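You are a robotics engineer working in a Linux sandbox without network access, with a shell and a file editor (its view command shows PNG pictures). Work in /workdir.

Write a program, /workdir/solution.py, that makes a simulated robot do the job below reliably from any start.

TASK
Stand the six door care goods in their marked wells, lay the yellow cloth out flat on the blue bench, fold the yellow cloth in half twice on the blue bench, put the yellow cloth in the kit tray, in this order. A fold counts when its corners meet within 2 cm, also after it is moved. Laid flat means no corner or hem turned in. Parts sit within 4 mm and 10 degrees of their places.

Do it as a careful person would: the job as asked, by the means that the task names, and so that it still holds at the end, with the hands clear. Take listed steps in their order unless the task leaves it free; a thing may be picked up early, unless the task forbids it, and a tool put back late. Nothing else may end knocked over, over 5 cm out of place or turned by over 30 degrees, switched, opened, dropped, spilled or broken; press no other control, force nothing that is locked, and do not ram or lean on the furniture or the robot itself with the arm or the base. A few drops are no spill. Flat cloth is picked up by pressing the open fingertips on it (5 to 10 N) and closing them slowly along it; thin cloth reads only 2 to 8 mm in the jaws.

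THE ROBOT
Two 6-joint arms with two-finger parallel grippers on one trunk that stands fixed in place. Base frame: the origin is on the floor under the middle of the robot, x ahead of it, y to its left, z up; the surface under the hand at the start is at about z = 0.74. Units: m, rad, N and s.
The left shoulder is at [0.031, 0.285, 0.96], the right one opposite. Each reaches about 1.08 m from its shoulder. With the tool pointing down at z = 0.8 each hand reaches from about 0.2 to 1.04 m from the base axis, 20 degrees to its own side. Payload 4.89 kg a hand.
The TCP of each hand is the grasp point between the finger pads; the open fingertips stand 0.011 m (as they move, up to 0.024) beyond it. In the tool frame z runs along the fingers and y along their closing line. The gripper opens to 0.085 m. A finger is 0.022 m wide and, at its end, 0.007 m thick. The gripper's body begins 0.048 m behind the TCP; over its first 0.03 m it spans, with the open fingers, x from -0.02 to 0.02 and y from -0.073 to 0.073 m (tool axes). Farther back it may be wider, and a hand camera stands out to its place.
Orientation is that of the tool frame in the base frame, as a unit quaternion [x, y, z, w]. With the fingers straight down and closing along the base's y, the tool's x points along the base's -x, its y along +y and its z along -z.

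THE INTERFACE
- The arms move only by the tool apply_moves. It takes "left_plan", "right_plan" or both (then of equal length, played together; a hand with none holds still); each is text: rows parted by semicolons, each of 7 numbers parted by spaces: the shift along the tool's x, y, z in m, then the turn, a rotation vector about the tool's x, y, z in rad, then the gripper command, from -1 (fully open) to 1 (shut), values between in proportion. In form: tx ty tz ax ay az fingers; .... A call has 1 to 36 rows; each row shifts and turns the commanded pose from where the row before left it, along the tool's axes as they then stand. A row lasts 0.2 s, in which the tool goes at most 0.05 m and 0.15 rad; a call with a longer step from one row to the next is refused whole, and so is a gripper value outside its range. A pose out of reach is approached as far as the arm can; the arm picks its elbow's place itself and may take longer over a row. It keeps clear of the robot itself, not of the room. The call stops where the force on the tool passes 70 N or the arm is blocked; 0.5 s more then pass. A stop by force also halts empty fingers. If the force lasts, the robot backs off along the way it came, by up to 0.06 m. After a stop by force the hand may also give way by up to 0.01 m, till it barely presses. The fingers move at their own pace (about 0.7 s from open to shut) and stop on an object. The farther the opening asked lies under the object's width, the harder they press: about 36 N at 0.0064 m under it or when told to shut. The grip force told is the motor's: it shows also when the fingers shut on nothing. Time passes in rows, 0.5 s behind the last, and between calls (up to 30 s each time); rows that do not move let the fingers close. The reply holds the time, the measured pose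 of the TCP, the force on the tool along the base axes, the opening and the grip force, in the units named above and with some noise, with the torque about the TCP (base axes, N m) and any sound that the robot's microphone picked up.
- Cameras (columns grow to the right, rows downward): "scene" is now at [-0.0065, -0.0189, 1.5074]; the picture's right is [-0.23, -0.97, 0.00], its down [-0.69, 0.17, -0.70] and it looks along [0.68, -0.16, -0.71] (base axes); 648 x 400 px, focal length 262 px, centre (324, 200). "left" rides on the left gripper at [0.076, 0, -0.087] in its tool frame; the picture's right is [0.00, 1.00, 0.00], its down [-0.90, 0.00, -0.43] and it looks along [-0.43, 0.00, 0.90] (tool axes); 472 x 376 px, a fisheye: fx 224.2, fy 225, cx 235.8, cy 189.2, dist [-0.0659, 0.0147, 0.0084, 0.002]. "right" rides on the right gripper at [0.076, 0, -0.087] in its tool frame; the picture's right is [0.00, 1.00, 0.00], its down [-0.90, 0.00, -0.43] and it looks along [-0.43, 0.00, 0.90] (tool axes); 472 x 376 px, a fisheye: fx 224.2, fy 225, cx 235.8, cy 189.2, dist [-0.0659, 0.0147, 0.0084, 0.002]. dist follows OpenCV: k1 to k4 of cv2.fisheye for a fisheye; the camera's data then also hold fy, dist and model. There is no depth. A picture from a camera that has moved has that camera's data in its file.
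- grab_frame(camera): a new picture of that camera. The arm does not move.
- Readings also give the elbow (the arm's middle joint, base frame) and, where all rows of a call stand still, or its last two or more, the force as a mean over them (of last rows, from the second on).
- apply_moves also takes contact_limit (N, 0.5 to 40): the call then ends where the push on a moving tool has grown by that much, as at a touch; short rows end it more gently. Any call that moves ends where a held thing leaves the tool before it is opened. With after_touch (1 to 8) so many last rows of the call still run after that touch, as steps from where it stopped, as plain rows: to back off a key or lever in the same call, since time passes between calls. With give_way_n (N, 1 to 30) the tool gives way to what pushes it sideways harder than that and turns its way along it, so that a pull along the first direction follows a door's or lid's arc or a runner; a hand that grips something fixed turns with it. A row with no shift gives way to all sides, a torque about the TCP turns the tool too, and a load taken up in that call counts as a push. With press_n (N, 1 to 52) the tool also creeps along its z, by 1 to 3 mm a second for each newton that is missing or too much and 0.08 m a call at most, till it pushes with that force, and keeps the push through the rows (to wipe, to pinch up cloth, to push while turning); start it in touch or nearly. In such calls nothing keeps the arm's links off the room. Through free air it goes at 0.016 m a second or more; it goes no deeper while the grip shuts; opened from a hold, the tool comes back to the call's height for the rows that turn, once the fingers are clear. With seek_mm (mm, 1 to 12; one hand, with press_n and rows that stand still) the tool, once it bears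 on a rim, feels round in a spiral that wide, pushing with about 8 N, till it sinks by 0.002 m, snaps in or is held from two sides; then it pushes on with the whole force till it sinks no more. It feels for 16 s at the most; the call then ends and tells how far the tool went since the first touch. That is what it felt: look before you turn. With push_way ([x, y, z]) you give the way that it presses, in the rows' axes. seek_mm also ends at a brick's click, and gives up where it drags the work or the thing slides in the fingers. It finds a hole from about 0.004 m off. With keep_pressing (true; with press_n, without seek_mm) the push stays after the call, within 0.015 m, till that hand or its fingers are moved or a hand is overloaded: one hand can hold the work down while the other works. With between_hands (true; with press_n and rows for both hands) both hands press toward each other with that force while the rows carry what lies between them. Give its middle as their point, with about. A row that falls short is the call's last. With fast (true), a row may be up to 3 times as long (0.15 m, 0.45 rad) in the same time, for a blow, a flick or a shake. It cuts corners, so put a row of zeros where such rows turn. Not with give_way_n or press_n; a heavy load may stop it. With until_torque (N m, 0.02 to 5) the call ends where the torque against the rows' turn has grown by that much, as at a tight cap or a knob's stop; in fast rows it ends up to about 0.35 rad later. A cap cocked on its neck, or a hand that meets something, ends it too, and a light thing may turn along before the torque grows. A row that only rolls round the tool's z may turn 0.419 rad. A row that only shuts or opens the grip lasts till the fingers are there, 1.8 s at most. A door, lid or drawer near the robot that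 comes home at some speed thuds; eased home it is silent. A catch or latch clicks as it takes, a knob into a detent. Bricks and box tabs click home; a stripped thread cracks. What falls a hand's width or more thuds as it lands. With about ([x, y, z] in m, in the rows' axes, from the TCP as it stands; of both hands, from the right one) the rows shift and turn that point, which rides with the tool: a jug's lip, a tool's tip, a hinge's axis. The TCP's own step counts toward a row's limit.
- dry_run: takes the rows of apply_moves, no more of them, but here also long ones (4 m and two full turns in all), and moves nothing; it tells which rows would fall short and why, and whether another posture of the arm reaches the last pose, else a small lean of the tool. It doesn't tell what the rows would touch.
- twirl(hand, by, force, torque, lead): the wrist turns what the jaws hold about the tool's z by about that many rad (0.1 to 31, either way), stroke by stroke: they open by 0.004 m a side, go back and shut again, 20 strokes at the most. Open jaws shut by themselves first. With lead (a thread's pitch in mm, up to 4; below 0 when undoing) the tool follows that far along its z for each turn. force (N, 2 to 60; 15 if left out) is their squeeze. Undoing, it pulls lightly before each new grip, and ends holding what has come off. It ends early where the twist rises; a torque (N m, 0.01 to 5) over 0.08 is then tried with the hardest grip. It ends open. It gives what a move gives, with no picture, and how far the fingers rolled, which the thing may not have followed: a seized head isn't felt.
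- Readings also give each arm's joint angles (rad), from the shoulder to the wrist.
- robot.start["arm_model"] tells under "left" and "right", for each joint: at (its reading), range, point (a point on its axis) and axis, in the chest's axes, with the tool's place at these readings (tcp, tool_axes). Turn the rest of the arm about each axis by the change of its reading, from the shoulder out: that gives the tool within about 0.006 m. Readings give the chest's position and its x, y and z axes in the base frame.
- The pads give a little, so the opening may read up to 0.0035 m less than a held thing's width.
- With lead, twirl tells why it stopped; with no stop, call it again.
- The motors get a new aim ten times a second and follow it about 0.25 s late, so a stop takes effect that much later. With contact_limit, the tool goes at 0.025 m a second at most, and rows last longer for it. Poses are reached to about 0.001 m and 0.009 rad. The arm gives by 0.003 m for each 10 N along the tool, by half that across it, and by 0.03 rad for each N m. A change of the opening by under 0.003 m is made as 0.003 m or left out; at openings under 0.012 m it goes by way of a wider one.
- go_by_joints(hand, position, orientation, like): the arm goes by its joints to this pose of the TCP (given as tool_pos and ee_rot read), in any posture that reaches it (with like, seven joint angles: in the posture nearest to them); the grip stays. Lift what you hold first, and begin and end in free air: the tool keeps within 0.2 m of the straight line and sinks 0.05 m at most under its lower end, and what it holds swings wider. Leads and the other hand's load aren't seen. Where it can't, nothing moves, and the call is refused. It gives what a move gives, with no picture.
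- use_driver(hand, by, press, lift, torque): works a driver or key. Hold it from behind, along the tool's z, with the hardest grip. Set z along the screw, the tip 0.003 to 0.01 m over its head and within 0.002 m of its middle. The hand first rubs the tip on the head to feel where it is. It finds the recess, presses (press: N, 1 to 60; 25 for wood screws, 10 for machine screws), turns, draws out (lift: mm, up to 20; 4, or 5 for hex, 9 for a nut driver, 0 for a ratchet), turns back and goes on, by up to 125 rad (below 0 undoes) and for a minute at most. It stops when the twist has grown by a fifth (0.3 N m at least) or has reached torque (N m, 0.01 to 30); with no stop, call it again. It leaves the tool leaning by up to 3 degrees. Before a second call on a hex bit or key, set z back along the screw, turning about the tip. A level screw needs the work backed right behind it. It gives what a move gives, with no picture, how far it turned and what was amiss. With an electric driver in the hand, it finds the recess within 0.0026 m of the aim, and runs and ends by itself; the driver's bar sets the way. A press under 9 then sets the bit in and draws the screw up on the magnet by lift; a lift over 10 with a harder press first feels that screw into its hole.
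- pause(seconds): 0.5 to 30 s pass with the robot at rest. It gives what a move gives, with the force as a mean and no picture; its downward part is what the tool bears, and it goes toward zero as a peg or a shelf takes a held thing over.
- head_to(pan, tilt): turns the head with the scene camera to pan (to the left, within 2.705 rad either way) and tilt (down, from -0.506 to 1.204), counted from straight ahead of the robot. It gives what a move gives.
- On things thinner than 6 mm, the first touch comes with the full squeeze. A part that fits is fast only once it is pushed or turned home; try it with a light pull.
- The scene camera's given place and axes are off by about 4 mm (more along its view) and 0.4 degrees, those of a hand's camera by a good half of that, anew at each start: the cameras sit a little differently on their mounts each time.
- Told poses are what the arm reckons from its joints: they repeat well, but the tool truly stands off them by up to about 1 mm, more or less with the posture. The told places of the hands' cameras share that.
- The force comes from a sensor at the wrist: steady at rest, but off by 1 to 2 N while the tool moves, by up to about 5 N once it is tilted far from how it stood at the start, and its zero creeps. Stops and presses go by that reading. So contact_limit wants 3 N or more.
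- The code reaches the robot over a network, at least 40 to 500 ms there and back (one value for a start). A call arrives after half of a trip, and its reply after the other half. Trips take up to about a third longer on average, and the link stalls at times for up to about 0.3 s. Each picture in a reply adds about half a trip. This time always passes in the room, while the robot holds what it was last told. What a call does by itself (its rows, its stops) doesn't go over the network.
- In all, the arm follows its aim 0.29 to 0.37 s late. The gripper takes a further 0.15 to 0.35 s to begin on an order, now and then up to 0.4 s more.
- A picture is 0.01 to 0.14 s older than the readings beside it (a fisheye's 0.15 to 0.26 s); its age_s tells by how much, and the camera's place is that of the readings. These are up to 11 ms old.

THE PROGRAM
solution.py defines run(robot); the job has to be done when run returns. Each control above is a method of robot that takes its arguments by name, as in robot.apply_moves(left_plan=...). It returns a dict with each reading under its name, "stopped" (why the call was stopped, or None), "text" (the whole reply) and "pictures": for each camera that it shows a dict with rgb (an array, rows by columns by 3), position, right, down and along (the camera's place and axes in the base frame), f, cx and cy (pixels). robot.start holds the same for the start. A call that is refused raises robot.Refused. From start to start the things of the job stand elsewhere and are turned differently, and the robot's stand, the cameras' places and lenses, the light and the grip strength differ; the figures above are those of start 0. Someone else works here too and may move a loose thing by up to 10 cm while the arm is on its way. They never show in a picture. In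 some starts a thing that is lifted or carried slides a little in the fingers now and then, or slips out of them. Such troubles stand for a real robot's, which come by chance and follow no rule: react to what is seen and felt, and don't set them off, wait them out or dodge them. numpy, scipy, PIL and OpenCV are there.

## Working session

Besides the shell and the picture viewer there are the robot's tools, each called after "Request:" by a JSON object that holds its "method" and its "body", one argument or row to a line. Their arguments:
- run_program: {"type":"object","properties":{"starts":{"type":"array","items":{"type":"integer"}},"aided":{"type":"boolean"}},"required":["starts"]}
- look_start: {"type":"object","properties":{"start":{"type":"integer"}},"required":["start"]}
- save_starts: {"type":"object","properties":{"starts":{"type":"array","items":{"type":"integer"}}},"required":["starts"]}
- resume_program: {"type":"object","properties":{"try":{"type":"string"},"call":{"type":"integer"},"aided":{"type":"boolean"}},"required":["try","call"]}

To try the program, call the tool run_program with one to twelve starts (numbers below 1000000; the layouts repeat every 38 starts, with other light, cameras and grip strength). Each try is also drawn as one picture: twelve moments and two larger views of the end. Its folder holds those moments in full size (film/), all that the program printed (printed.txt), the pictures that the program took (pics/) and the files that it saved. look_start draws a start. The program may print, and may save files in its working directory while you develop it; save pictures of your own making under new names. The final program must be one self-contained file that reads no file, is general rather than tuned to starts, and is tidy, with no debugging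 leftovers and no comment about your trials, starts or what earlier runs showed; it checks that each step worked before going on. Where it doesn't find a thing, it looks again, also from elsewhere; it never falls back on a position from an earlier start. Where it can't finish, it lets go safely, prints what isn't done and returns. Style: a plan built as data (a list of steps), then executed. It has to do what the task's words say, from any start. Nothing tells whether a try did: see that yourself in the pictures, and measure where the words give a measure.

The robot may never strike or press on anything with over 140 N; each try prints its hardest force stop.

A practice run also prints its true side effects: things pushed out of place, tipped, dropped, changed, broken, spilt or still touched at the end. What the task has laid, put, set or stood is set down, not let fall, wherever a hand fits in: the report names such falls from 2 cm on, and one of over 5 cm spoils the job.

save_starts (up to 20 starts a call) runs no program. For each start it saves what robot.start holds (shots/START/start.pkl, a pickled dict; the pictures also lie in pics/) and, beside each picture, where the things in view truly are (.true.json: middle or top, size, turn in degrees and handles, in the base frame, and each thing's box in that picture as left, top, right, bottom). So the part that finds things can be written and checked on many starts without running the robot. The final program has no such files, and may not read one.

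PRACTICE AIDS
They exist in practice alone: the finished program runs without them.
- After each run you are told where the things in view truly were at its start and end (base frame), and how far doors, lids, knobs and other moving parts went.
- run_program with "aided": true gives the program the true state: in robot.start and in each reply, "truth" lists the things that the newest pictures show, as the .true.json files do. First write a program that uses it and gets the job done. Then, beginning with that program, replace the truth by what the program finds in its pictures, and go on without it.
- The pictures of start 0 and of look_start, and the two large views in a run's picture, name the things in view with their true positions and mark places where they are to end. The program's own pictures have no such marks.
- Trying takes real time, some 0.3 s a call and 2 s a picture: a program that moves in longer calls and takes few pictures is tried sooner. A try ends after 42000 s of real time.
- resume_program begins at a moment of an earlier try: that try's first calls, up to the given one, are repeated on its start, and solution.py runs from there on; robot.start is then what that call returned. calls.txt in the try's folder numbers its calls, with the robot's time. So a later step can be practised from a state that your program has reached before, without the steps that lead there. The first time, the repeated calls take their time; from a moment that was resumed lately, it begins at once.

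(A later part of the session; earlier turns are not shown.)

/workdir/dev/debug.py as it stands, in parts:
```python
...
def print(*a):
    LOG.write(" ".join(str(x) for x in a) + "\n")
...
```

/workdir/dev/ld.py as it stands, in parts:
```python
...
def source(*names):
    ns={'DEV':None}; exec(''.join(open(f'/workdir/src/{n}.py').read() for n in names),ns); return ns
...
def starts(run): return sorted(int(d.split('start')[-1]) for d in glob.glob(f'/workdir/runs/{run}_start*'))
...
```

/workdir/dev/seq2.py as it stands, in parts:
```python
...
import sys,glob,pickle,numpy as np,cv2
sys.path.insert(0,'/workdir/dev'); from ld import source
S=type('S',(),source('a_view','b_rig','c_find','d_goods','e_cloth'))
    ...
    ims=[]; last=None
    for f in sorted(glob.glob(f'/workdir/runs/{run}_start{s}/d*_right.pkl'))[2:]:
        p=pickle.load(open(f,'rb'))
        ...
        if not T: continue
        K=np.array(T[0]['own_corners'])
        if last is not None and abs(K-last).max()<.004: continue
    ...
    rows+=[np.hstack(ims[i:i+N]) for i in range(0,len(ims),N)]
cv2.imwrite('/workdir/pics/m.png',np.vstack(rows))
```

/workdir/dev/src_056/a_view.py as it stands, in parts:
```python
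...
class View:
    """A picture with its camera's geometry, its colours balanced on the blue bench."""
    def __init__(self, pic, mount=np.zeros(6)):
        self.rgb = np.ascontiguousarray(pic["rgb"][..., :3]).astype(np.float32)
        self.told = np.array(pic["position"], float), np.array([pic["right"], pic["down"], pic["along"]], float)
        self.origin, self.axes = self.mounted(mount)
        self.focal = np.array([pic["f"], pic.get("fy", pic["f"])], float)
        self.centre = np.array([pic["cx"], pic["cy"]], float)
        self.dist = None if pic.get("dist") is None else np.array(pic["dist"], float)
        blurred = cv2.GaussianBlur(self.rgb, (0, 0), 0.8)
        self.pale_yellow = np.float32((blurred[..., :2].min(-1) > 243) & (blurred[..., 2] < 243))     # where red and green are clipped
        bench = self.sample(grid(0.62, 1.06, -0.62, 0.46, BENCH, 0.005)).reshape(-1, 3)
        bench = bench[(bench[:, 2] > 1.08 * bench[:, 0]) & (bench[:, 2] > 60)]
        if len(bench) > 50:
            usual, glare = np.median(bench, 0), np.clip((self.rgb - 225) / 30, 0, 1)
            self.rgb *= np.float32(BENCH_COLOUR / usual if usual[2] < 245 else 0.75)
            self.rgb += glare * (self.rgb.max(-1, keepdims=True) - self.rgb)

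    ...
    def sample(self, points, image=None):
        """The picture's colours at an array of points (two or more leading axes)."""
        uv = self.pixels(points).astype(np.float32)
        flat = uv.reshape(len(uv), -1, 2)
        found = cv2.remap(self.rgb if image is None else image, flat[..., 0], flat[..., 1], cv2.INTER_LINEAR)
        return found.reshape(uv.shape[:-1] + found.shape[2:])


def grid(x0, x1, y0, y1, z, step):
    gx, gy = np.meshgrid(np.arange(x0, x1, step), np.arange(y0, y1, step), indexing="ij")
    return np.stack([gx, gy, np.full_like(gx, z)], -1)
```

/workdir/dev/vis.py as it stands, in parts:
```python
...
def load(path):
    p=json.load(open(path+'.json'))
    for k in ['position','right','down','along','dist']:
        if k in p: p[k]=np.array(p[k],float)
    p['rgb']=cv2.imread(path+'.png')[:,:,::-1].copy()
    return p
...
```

Request:
{"method": "run_program", "body": {
  "starts": [764,765,770,773,778,783,787,789,791,794,796,825],
  "aided": true
}}

```text
start 764: the program ran to its end; ended at 779 s after 420 calls; force stops 0; side effects: none; picture: runs/057_start764/film.png
truly, at the start (base frame, m): white wax stick middle [0.82, 0.347, 0.767], turned -83.0 degrees; beige wax stick middle [0.751, 0.383, 0.767], turned -8.0 degrees; red wax stick middle [0.736, 0.305, 0.767], turned -149.0 degrees; brown wax stick middle [0.804, 0.265, 0.767], turned -114.0 degrees; door oil bottle middle [0.752, 0.456, 0.78], turned 20.0 degrees; green wax tin middle [0.677, 0.27, 0.757], turned 14.0 degrees; yellow cloth middle [0.811, -0.033, 0.755], its own corners [[0.724, 0.029, 0.741], [0.707, -0.053, 0.749], [0.887, -0.078, 0.741], [0.89, 0.059, 0.741]], 36% lying open; blue bench top [0.84, -0.08, 0.74], turned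 -90.0 degrees; kit tray top [0.762, -0.33, 0.746], turned -90.0 degrees; kit tray middle [0.795, -0.33, 0.755], turned -90.0 degrees; care kit leaflet middle [0.954, 0.301, 0.873], turned -91.0 degrees
truly, at the end (base frame, m): white wax stick middle [0.82, 0.347, 0.767], turned -83.0 degrees; beige wax stick middle [0.751, 0.383, 0.767], turned -8.0 degrees; red wax stick middle [0.736, 0.305, 0.767], turned -149.0 degrees; brown wax stick middle [0.804, 0.265, 0.767], turned -114.0 degrees; green wax tin middle [0.677, 0.27, 0.757], turned 14.0 degrees; yellow cloth middle [0.763, -0.096, 0.741], its own corners [[0.624, -0.246, 0.748], [0.61, 0.043, 0.741], [0.906, 0.058, 0.744], [0.916, -0.231, 0.741]], 99% lying open; blue bench top [0.84, -0.08, 0.74], turned -90.0 degrees; kit tray top [0.762, -0.431, 0.746], turned -90.0 degrees; kit tray middle [0.795, -0.431, 0.755], turned -90.0 degrees; care kit leaflet middle [0.954, 0.301, 0.873], turned -91.0 degrees

start 765: the program ran to its end; ended at 989 s after 486 calls; force stops 0; side effects: none; picture: runs/057_start765/film.png
truly, at the start (base frame, m): white wax stick middle [0.793, 0.209, 0.767], turned -104.0 degrees; beige wax stick middle [0.789, 0.348, 0.767], turned -106.0 degrees; red wax stick middle [0.678, 0.265, 0.767], turned 48.0 degrees; brown wax stick middle [0.823, 0.45, 0.767], turned -98.0 degrees; door oil bottle middle [0.838, 0.254, 0.78], turned 2.0 degrees; green wax tin middle [0.717, 0.356, 0.757], turned -126.0 degrees; yellow cloth middle [0.799, -0.073, 0.757], its own corners [[0.697, -0.037, 0.741], [0.706, -0.121, 0.749], [0.876, -0.061, 0.741], [0.825, 0.031, 0.741]], 30% lying open; blue bench top [0.84, -0.08, 0.74], turned -90.0 degrees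; kit tray top [0.762, -0.33, 0.746], turned -90.0 degrees; kit tray middle [0.795, -0.33, 0.755], turned -90.0 degrees
truly, at the end (base frame, m): white wax stick middle [0.793, 0.209, 0.767], turned -104.0 degrees; beige wax stick middle [0.789, 0.348, 0.767], turned -106.0 degrees; red wax stick middle [0.678, 0.265, 0.767], turned 48.0 degrees; brown wax stick middle [0.823, 0.45, 0.767], turned -98.0 degrees; door oil bottle middle [0.838, 0.254, 0.78], turned 2.0 degrees; green wax tin middle [0.717, 0.356, 0.757], turned -126.0 degrees; yellow cloth middle [0.751, -0.085, 0.741], its own corners [[0.609, 0.066, 0.741], [0.598, -0.226, 0.741], [0.894, -0.238, 0.744], [0.902, 0.057, 0.751]], 100% lying open; blue bench top [0.84, -0.08, 0.74], turned -90.0 degrees; kit tray top [0.763, -0.429, 0.746], turned -90.0 degrees; kit tray middle [0.796, -0.429, 0.755], turned -90.0 degrees

start 770: the program ran to its end; ended at 1033 s after 573 calls; force stops 0; side effects: none; picture: runs/057_start770/film.png
truly, at the start (base frame, m): white wax stick middle [0.806, 0.315, 0.767], turned 145.0 degrees; beige wax stick middle [0.769, 0.24, 0.767], turned -91.0 degrees; red wax stick middle [0.794, 0.16, 0.767], turned -28.0 degrees; brown wax stick middle [0.762, 0.352, 0.767], turned 165.0 degrees; door oil bottle middle [0.703, 0.177, 0.78], turned -31.0 degrees; green wax tin middle [0.731, 0.41, 0.757], turned 13.0 degrees; yellow cloth middle [0.808, -0.048, 0.755], its own corners [[0.723, 0.003, 0.741], [0.705, -0.078, 0.751], [0.885, -0.07, 0.741], [0.923, 0.024, 0.741]], 31% lying open; blue bench top [0.84, -0.08, 0.74], turned -90.0 degrees; kit tray top [0.762, -0.33, 0.746], turned -90.0 degrees; kit tray middle [0.795, -0.33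, 0.755], turned -90.0 degrees
truly, at the end (base frame, m): white wax stick middle [0.806, 0.315, 0.767], turned 145.0 degrees; beige wax stick middle [0.769, 0.24, 0.767], turned -91.0 degrees; red wax stick middle [0.76, 0.176, 0.749], turned -9.0 degrees; brown wax stick middle [0.762, 0.352, 0.767], turned 165.0 degrees; door oil bottle middle [0.707, 0.182, 0.78], turned -30.0 degrees; green wax tin middle [0.731, 0.41, 0.757], turned 13.0 degrees; yellow cloth middle [0.718, 0.079, 0.743], its own corners [[0.627, 0.042, 0.744], [0.623, 0.042, 0.742], [0.626, 0.045, 0.741], [0.638, 0.035, 0.744]], 26% lying open; blue bench top [0.84, -0.08, 0.74], turned -90.0 degrees; kit tray top [0.762, -0.331, 0.746], turned -90.0 degrees; kit tray middle [0.795, -0.331, 0.755], turned -90.0 degrees; care kit leaflet middle [0.987, 0.3, 0.873], turned -90.0 degrees

start 773: the program ran to its end; ended at 651 s after 372 calls; force stops 0; side effects: none; picture: runs/057_start773/film.png
truly, at the start (base frame, m): white wax stick middle [0.761, 0.402, 0.767], turned 139.0 degrees; beige wax stick middle [0.81, 0.428, 0.767], turned 87.0 degrees; red wax stick middle [0.682, 0.432, 0.767], turned 37.0 degrees; brown wax stick middle [0.777, 0.187, 0.767], turned -73.0 degrees; door oil bottle middle [0.68, 0.171, 0.78], turned -125.0 degrees; green wax tin middle [0.81, 0.283, 0.757], turned -81.0 degrees; yellow cloth middle [0.832, -0.074, 0.758], its own corners [[0.752, -0.033, 0.741], [0.743, -0.12, 0.75], [0.918, -0.076, 0.741], [0.824, -0.001, 0.741]], 26% lying open; blue bench top [0.84, -0.08, 0.74], turned -90.0 degrees; kit tray top [0.762, -0.33, 0.746], turned -90.0 degrees; kit tray middle [0.795, -0.33, 0.755], turned -90.0 degrees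; care kit leaflet middle [0.988, 0.305, 0.873], turned -89.0 degrees
truly, at the end (base frame, m): white wax stick middle [0.761, 0.402, 0.767], turned 139.0 degrees; beige wax stick middle [0.81, 0.428, 0.767], turned 87.0 degrees; brown wax stick middle [0.777, 0.187, 0.767], turned -73.0 degrees; door oil bottle middle [0.68, 0.171, 0.78], turned -125.0 degrees; green wax tin middle [0.81, 0.283, 0.757], turned -81.0 degrees; yellow cloth middle [0.746, -0.091, 0.741], its own corners [[0.603, -0.241, 0.746], [0.898, -0.235, 0.741], [0.892, 0.061, 0.741], [0.597, 0.054, 0.741]], 100% lying open; blue bench top [0.84, -0.08, 0.74], turned -90.0 degrees; kit tray top [0.762, -0.43, 0.746], turned -90.0 degrees; kit tray middle [0.795, -0.43, 0.755], turned -90.0 degrees

start 778: the program ran to its end; ended at 669 s after 379 calls; force stops 0; side effects: none; picture: runs/057_start778/film.png
truly, at the start (base frame, m): white wax stick middle [0.704, 0.334, 0.767], turned -31.0 degrees; beige wax stick middle [0.745, 0.456, 0.767], turned 87.0 degrees; red wax stick middle [0.684, 0.542, 0.767], turned 178.0 degrees; brown wax stick middle [0.825, 0.472, 0.767], turned -79.0 degrees; door oil bottle middle [0.724, 0.177, 0.78], turned 125.0 degrees; green wax tin middle [0.668, 0.418, 0.757], turned 25.0 degrees; yellow cloth middle [0.794, 0.05, 0.758], its own corners [[0.728, 0.094, 0.741], [0.699, 0.028, 0.746], [0.874, 0.035, 0.744], [0.797, 0.111, 0.758]], 29% lying open; blue bench top [0.84, 0.02, 0.74], turned -90.0 degrees; kit tray top [0.762, -0.23, 0.746], turned -90.0 degrees; care kit leaflet middle [0.989, 0.392, 0.873], turned -89.0 degrees; kit tray middle [0.795, -0.23, 0.755], turned -90.0 degrees
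truly, at the end (base frame, m): white wax stick middle [0.704, 0.334, 0.767], turned -31.0 degrees; beige wax stick middle [0.745, 0.456, 0.767], turned 87.0 degrees; red wax stick middle [0.684, 0.542, 0.767], turned 178.0 degrees; brown wax stick middle [0.825, 0.472, 0.767], turned -79.0 degrees; door oil bottle middle [0.765, 0.186, 0.755], turned 101.0 degrees; green wax tin middle [0.668, 0.418, 0.757], turned 25.0 degrees; yellow cloth middle [0.752, -0.231, 0.749], its own corners [[0.682, -0.301, 0.75], [0.677, -0.297, 0.747], [0.674, -0.297, 0.748], [0.683, -0.299, 0.749]], 27% lying open; blue bench top [0.84, 0.02, 0.74], turned -90.0 degrees; kit tray top [0.762, -0.23, 0.746], turned -90.0 degrees; kit tray middle [0.795, -0.23, 0.755], turned -90.0 degrees

start 783: the program ran to its end; ended at 1142 s after 536 calls; force stops 0; side effects: none; picture: runs/057_start783/film.png
truly, at the start (base frame, m): white wax stick middle [0.839, 0.301, 0.767], turned -57.0 degrees; beige wax stick middle [0.692, 0.3, 0.767], turned 96.0 degrees; red wax stick middle [0.688, 0.52, 0.767], turned -93.0 degrees; brown wax stick middle [0.76, 0.567, 0.767], turned -137.0 degrees; door oil bottle middle [0.833, 0.231, 0.78], turned -74.0 degrees; green wax tin middle [0.687, 0.401, 0.757], turned 127.0 degrees; yellow cloth middle [0.798, 0.031, 0.756], its own corners [[0.751, 0.09, 0.741], [0.694, 0.043, 0.753], [0.879, -0.04, 0.741], [0.837, 0.101, 0.748]], 30% lying open; blue bench top [0.84, 0.02, 0.74], turned -90.0 degrees; kit tray top [0.762, -0.23, 0.746], turned -90.0 degrees; kit tray middle [0.795, -0.23, 0.755], turned -90.0 degrees
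truly, at the end (base frame, m): white wax stick middle [0.839, 0.301, 0.767], turned -57.0 degrees; beige wax stick middle [0.692, 0.3, 0.767], turned 96.0 degrees; door oil bottle middle [0.833, 0.231, 0.78], turned -74.0 degrees; green wax tin middle [0.687, 0.401, 0.757], turned 127.0 degrees; yellow cloth middle [0.741, -0.089, 0.741], its own corners [[0.595, 0.059, 0.741], [0.596, -0.236, 0.741], [0.891, -0.237, 0.743], [0.889, 0.057, 0.749]], 100% lying open; blue bench top [0.84, 0.02, 0.74], turned -90.0 degrees; kit tray top [0.764, -0.429, 0.746], turned -90.0 degrees; kit tray middle [0.797, -0.428, 0.755], turned -90.0 degrees

start 787: the program ran to its end; ended at 452 s after 218 calls; force stops 0; side effects: polishing cloth on the floor; picture: runs/057_start787/film.png
truly, at the start (base frame, m): white wax stick middle [0.811, 0.25, 0.767], turned -149.0 degrees; beige wax stick middle [0.669, 0.294, 0.767], turned -56.0 degrees; red wax stick middle [0.661, 0.146, 0.767], turned -128.0 degrees; brown wax stick middle [0.736, 0.448, 0.767], turned -40.0 degrees; door oil bottle middle [0.822, 0.178, 0.78], turned 3.0 degrees; green wax tin middle [0.727, 0.149, 0.757], turned -30.0 degrees; yellow cloth middle [0.847, -0.071, 0.757], its own corners [[0.784, 0.017, 0.741], [0.748, -0.043, 0.748], [0.925, -0.131, 0.742], [0.91, -0.011, 0.741]], 30% lying open; blue bench top [0.84, -0.08, 0.74], turned -90.0 degrees; kit tray top [0.762, -0.33, 0.746], turned -90.0 degrees; kit tray middle [0.795, -0.33, 0.755], turned -90.0 degrees; care kit leaflet middle [0.985, 0.299, 0.873], turned -91.0 degrees
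truly, at the end (base frame, m): white wax stick middle [0.811, 0.25, 0.767], turned -149.0 degrees; beige wax stick middle [0.669, 0.294, 0.767], turned -56.0 degrees; red wax stick middle [0.661, 0.146, 0.767], turned -128.0 degrees; brown wax stick middle [0.736, 0.448, 0.767], turned -40.0 degrees; door oil bottle middle [0.822, 0.178, 0.78], turned 3.0 degrees; green wax tin middle [0.727, 0.149, 0.757], turned -30.0 degrees; yellow cloth middle [0.59, -0.016, 0.008], its own corners [[0.661, 0.092, 0.002], [0.638, -0.11, 0.004], [0.431, -0.054, 0.001], [0.518, 0.11, 0.001]], 44% lying open; blue bench top [0.84, -0.08, 0.74], turned -90.0 degrees; care kit leaflet middle [0.985, 0.299, 0.873], turned -91.0 degrees

start 789: the program ran to its end; ended at 812 s after 467 calls; force stops 0; side effects: none; picture: runs/057_start789/film.png
truly, at the start (base frame, m): white wax stick middle [0.841, 0.135, 0.767], turned 16.0 degrees; beige wax stick middle [0.706, 0.337, 0.767], turned 126.0 degrees; red wax stick middle [0.631, 0.176, 0.767], turned 38.0 degrees; brown wax stick middle [0.823, 0.179, 0.767], turned 74.0 degrees; door oil bottle middle [0.757, 0.336, 0.78], turned 58.0 degrees; green wax tin middle [0.739, 0.447, 0.757], turned 16.0 degrees; yellow cloth middle [0.908, -0.025, 0.756], its own corners [[0.823, 0.031, 0.741], [0.81, -0.055, 0.758], [1.006, -0.06, 0.741], [0.957, 0.071, 0.741]], 29% lying open; blue bench top [0.84, -0.08, 0.74], turned -90.0 degrees; kit tray top [0.762, -0.33, 0.746], turned -90.0 degrees; kit tray middle [0.795, -0.33, 0.755], turned -90.0 degrees
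truly, at the end (base frame, m): white wax stick middle [0.841, 0.135, 0.767], turned 16.0 degrees; beige wax stick middle [0.706, 0.337, 0.767], turned 126.0 degrees; red wax stick middle [0.631, 0.176, 0.767], turned 38.0 degrees; brown wax stick middle [0.823, 0.179, 0.767], turned 74.0 degrees; door oil bottle middle [0.757, 0.336, 0.78], turned 58.0 degrees; yellow cloth middle [0.747, -0.097, 0.741], its own corners [[0.899, -0.241, 0.741], [0.893, 0.05, 0.743], [0.599, 0.049, 0.741], [0.603, -0.244, 0.743]], 99% lying open; blue bench top [0.84, -0.08, 0.74], turned -90.0 degrees; kit tray top [0.762, -0.429, 0.746], turned -90.0 degrees; kit tray middle [0.795, -0.429, 0.755], turned -90.0 degrees

start 791: the program ran to its end; ended at 605 s after 360 calls; force stops 0; side effects: none; picture: runs/057_start791/film.png
truly, at the start (base frame, m): white wax stick middle [0.758, 0.448, 0.767], turned 41.0 degrees; beige wax stick middle [0.775, 0.409, 0.767], turned -103.0 degrees; red wax stick middle [0.719, 0.203, 0.767], turned -3.0 degrees; brown wax stick middle [0.855, 0.273, 0.767], turned -145.0 degrees; door oil bottle middle [0.721, 0.34, 0.78], turned 164.0 degrees; green wax tin middle [0.755, 0.135, 0.757], turned 110.0 degrees; yellow cloth middle [0.811, -0.044, 0.757], its own corners [[0.753, 0.03, 0.741], [0.703, -0.042, 0.749], [0.891, -0.089, 0.741], [0.907, 0.018, 0.741]], 30% lying open; blue bench top [0.84, -0.08, 0.74], turned -90.0 degrees; kit tray top [0.762, -0.33, 0.746], turned -90.0 degrees; kit tray middle [0.795, -0.33, 0.755], turned -90.0 degrees
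truly, at the end (base frame, m): white wax stick middle [0.758, 0.448, 0.767], turned 41.0 degrees; beige wax stick middle [0.775, 0.409, 0.767], turned -103.0 degrees; red wax stick middle [0.719, 0.203, 0.767], turned -3.0 degrees; brown wax stick middle [0.855, 0.273, 0.767], turned -145.0 degrees; door oil bottle middle [0.721, 0.34, 0.78], turned 164.0 degrees; green wax tin middle [0.768, 0.136, 0.757], turned 113.0 degrees; yellow cloth middle [0.743, -0.345, 0.751], its own corners [[0.679, -0.41, 0.759], [0.7, -0.351, 0.747], [0.668, -0.405, 0.747], [0.677, -0.409, 0.759]], 25% lying open; blue bench top [0.84, -0.08, 0.74], turned -90.0 degrees; kit tray top [0.763, -0.33, 0.746], turned -90.0 degrees; kit tray middle [0.796, -0.33, 0.755], turned -90.0 degrees; care kit leaflet middle [0.987, 0.3, 0.873], turned -90.0 degrees

start 794: the program ran to its end; ended at 354 s after 205 calls; force stops 0; side effects: none; picture: runs/057_start794/film.png
truly, at the start (base frame, m): white wax stick middle [0.85, 0.197, 0.767], turned -69.0 degrees; beige wax stick middle [0.775, 0.277, 0.767], turned -51.0 degrees; red wax stick middle [0.781, 0.346, 0.767], turned 54.0 degrees; brown wax stick middle [0.834, 0.407, 0.767], turned -148.0 degrees; door oil bottle middle [0.793, 0.48, 0.78], turned -118.0 degrees; green wax tin middle [0.7, 0.231, 0.757], turned 163.0 degrees; yellow cloth middle [0.838, -0.032, 0.758], its own corners [[0.741, 0.013, 0.746], [0.749, -0.064, 0.756], [0.927, -0.053, 0.741], [0.854, 0.054, 0.741]], 27% lying open; blue bench top [0.84, -0.08, 0.74], turned -90.0 degrees; kit tray top [0.762, -0.33, 0.746], turned -90.0 degrees; kit tray middle [0.795, -0.33, 0.755], turned -90.0 degrees
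truly, at the end (base frame, m): white wax stick middle [0.85, 0.197, 0.767], turned -69.0 degrees; beige wax stick middle [0.775, 0.277, 0.767], turned -51.0 degrees; red wax stick middle [0.781, 0.346, 0.767], turned 54.0 degrees; brown wax stick middle [0.834, 0.407, 0.767], turned -148.0 degrees; door oil bottle middle [0.793, 0.48, 0.78], turned -118.0 degrees; green wax tin middle [0.7, 0.231, 0.757], turned 163.0 degrees; yellow cloth middle [0.854, -0.136, 0.746], its own corners [[0.897, 0.063, 0.741], [0.844, -0.19, 0.741], [0.73, -0.287, 0.741], [0.862, -0.209, 0.741]], 41% lying open; blue bench top [0.84, -0.08, 0.74], turned -90.0 degrees; kit tray top [0.762, -0.429, 0.746], turned -90.0 degrees; care kit leaflet middle [0.987, 0.3, 0.873], turned -90.0 degrees

start 796: the program ran to its end; ended at 490 s after 294 calls; force stops 0; side effects: polishing cloth on the floor; picture: runs/057_start796/film.png
truly, at the start (base frame, m): white wax stick middle [0.725, 0.39, 0.767], turned 84.0 degrees; beige wax stick middle [0.661, 0.415, 0.767], turned -130.0 degrees; red wax stick middle [0.844, 0.344, 0.767], turned -139.0 degrees; brown wax stick middle [0.7, 0.229, 0.767], turned -139.0 degrees; door oil bottle middle [0.786, 0.442, 0.78], turned 154.0 degrees; green wax tin middle [0.768, 0.329, 0.757], turned -34.0 degrees; yellow cloth middle [0.875, -0.027, 0.755], its own corners [[0.805, 0.032, 0.741], [0.779, -0.057, 0.75], [0.972, -0.076, 0.741], [0.909, 0.049, 0.742]], 29% lying open; blue bench top [0.84, -0.08, 0.74], turned -90.0 degrees; kit tray top [0.762, -0.33, 0.746], turned -90.0 degrees
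truly, at the end (base frame, m): white wax stick middle [0.725, 0.39, 0.767], turned 84.0 degrees; beige wax stick middle [0.661, 0.415, 0.767], turned -130.0 degrees; red wax stick middle [0.844, 0.344, 0.767], turned -139.0 degrees; brown wax stick middle [0.7, 0.229, 0.767], turned -139.0 degrees; door oil bottle middle [0.786, 0.442, 0.78], turned 154.0 degrees; green wax tin middle [0.768, 0.329, 0.757], turned -34.0 degrees; yellow cloth middle [0.6, -0.166, 0.011], its own corners [[0.585, -0.03, 0.002], [0.713, -0.184, 0.001], [0.549, -0.264, 0.001], [0.52, -0.258, 0.001]], 31% lying open; blue bench top [0.84, -0.08, 0.74], turned -90.0 degrees; care kit leaflet middle [0.987, 0.3, 0.873], turned -90.0 degrees

start 825: the program ran to its end; ended at 860 s after 454 calls; force stops 0; side effects: none; picture: runs/057_start825/film.png
truly, at the start (base frame, m): white wax stick middle [0.811, 0.25, 0.767], turned -149.0 degrees; beige wax stick middle [0.669, 0.294, 0.767], turned -56.0 degrees; red wax stick middle [0.661, 0.146, 0.767], turned -128.0 degrees; brown wax stick middle [0.736, 0.448, 0.767], turned -40.0 degrees; door oil bottle middle [0.822, 0.178, 0.78], turned 3.0 degrees; green wax tin middle [0.727, 0.149, 0.757], turned -30.0 degrees; yellow cloth middle [0.847, -0.071, 0.757], its own corners [[0.784, 0.017, 0.741], [0.748, -0.043, 0.748], [0.925, -0.131, 0.742], [0.91, -0.011, 0.741]], 30% lying open; blue bench top [0.84, -0.08, 0.74], turned -90.0 degrees; kit tray top [0.762, -0.33, 0.746], turned -90.0 degrees; kit tray middle [0.795, -0.33, 0.755], turned -90.0 degrees; care kit leaflet middle [0.985, 0.299, 0.873], turned -91.0 degrees
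truly, at the end (base frame, m): white wax stick middle [0.811, 0.25, 0.767], turned -149.0 degrees; beige wax stick middle [0.669, 0.294, 0.767], turned -56.0 degrees; red wax stick middle [0.702, 0.099, 0.749], turned -9.0 degrees; brown wax stick middle [0.736, 0.448, 0.767], turned -40.0 degrees; door oil bottle middle [0.822, 0.178, 0.78], turned 3.0 degrees; green wax tin middle [0.727, 0.149, 0.757], turned -30.0 degrees; yellow cloth middle [0.71, -0.07, 0.743], its own corners [[0.618, 0.116, 0.741], [0.816, -0.028, 0.743], [0.778, -0.173, 0.741], [0.853, -0.062, 0.742]], 51% lying open; blue bench top [0.84, -0.08, 0.74], turned -90.0 degrees; kit tray top [0.763, -0.43, 0.746], turned -90.0 degrees; care kit leaflet middle [0.985, 0.299, 0.873], turned -91.0 degrees
```

```bash
cd /workdir; export OMP_NUM_THREADS=1
cat > dev/acts.py <<'E'
# acts.py RUN... : remedy sequences with the outline's area before each
import sys,glob,re,numpy as np
for run in sys.argv[1:]:
    for d in sorted(glob.glob(f'/workdir/runs/{run}_start*')):
        out=[];a=None
        try: L=open(d+'/log.txt').read().split('\n')
        except: continue
        for l in L:
            if l.startswith('OUTLINE'): a=float(l.split()[2])
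            elif l.startswith('ACT'): out.append(f"{dict(pull_apart='P',draw_out='D',draw_by_side='S',lift_heap='L').get(l.split()[1],l.split()[1])}({a:.2f})")
            elif re.match(r'(lay|fold|turn|put) the cloth',l): out.append('\n   !'+l.split('FORCED ')[1] if 'FORCED' in l else '!F' if 'force on' in l else '!far' if 'short' in l else '!miss' if 'miss' in l else '!left' if 'left the tool' in l else '!' if 'flat yet' in l else '!'+l.split(': ')[1][:25])
            elif l.startswith('== g') and l[3:] in('gf1','gturn','gf2','gstow','gback'): out.append(l[4:])
            elif l.startswith('Not done:'): out.append('NOTDONE')
        print(d.split('/')[-1],' '.join(out))
E
python dev/acts.py 057
cat > dev/seq3.py <<'E'
# seq3.py RUN starts... : strips of the wide surveys after each forced slip, with true corners -> pics/m.png
import sys,glob,pickle,numpy as np,cv2
sys.path.insert(0,'/workdir/dev'); from ld import source
S=type('S',(),source('a_view','b_rig','c_find','d_goods','e_cloth'))
run=sys.argv[1]; rows=[]; N=12; W=150; st=.56/W
for s in sys.argv[2:]:
    ims=[]; last=None; on=False
    for f in sorted(glob.glob(f'/workdir/runs/{run}_start{s}/d*_right.pkl'))[2:]:
        on=on or '_fold_' in f
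        if not on: continue
        p=pickle.load(open(f,'rb'))
        if abs(p['right'][0]+1)>.02 or abs(p['position'][2]-1.117)>.006: continue
        T=[t for t in p['truth'] if t['name']=='yellow cloth']
        K=np.array(T[0]['own_corners']) if T else np.zeros((4,3))
        if last is not None and abs(K-last).max()<.004: continue
        last=K
        im=np.clip(S.View(p,p['mount']).sample(S.grid(.50,1.06,-.34,.22,.742,st)),0,255).astype(np.uint8)[:W,:W][::-1,::-1,::-1].copy()
        for k,q in enumerate(K): cv2.circle(im,(int((.22-q[1])/st),int((1.06-q[0])/st)),2,[(0,0,255),(0,160,0),(255,0,0),(0,0,0)][k],-1)
        cv2.putText(im,s+' '+f.split('/')[-1][1:-10],(2,10),0,.36,(255,255,255),1); ims.append(im)
    ims=ims[:24]
    while len(ims)%N: ims.append(0*ims[0])
    rows+=[np.hstack(ims[i:i+N]) for i in range(0,len(ims),N)]
cv2.imwrite('/workdir/pics/m.png',np.vstack(rows))
E
python dev/seq3.py 057 787 796 794 825 764 773 778 791
```

```text
057_start764 P(0.36) D(0.69) D(0.85) f1 
   !slip gf1 left back D(0.57) f1 turn f2 
   !slip gf2 right back back L(0.46) L(0.49) !miss L(0.46) D(0.44) S(0.65) ! D(0.91)
057_start765 P(0.30) D(0.60) D(0.91) f1 
   !slip gf1 left back D(0.39) P(0.50) D(0.39) ! D(0.68) f1 !the hem sits askew in the f1 turn 
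   !slip gturn right back D(0.38) D(0.64) D(0.67) !miss back D(0.82)
057_start770 P(0.32) D(0.69) D(0.91) f1 !left back f1 
   !slip gf1 left D(0.32) P(0.48) L(0.45) ! D(0.44) !miss back back D(0.47) D(0.50) !miss back back D(0.52) D(1.02) f1 turn f2 stow 
   !slip gstow right back back stow !far stow !far stow !far NOTDONE
057_start773 P(0.25) D(0.59) !miss back back back D(0.98) D(1.01) f1 
   !slip gf1 right D(0.39) !miss back back back back !the cloth still hangs ove D(0.60) D(0.95) f1 
   !slip gf1 left D(0.47)
057_start778 P(0.31) D(0.65) D(0.90) f1 
   !slip gf1 left back D(0.49) D(0.92) f1 turn f2 stow 
   !slip gstow right back stow
057_start783 P(0.31) D(0.58) D(0.79) f1 
   !slip gf1 left back D(0.73) D(0.73) f1 turn 
   !slip gturn right back D(0.38) P(0.50) L(0.48) ! P(0.48) D(0.48) P(0.41) back ! L(0.43) D(0.49) P(0.51) ! D(0.54) back D(0.96)
057_start787 P(0.32) D(0.70) D(0.92) f1 
   !slip gf1 left D(0.32) !miss !the cloth is not in view !the cloth is not in view !the cloth is not in view !the cloth is not in view !the cloth is not in view !the cloth is not in view NOTDONE
057_start789 P(0.30) D(0.58) D(0.91) f1 !miss back f1 
   !slip gf1 left D(0.47) !miss back D(0.50) D(0.86) f1 turn f2 
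   !slip gf2 right back P(0.40) L(0.37) S(0.48) ! D(0.47) D(0.63)
057_start791 P(0.29) D(0.57) D(0.91) f1 
   !slip gf1 left D(0.44) D(0.82) f1 turn f2 stow 
   !slip gstow right back stow
057_start794 P(0.27) D(0.55) D(1.00) f1 
   !slip gf1 right D(0.33) D(0.41) !far D(0.41) !far D(0.41) !far D(0.41) !far D(0.41) !far D(0.41) !far D(0.41) !far NOTDONE
057_start796 P(0.30) D(0.59) D(0.89) f1 !left back f1 
   !slip gf1 right D(0.33) !miss back back back back !the cloth still hangs ove D(0.31) !miss !the cloth is not in view !the cloth is not in view !the cloth is not in view !the cloth is not in view NOTDONE
057_start825 P(0.32) D(0.67) D(0.86) f1 
   !slip gf1 right D(0.44) !miss back back back back !the cloth still hangs ove back back P(0.51) L(0.51) !miss P(0.51) P(0.51) D(0.51) !miss back back D(0.51) !miss back back D(0.51) !miss back back back D(0.52) !miss back back NOTDONE
```

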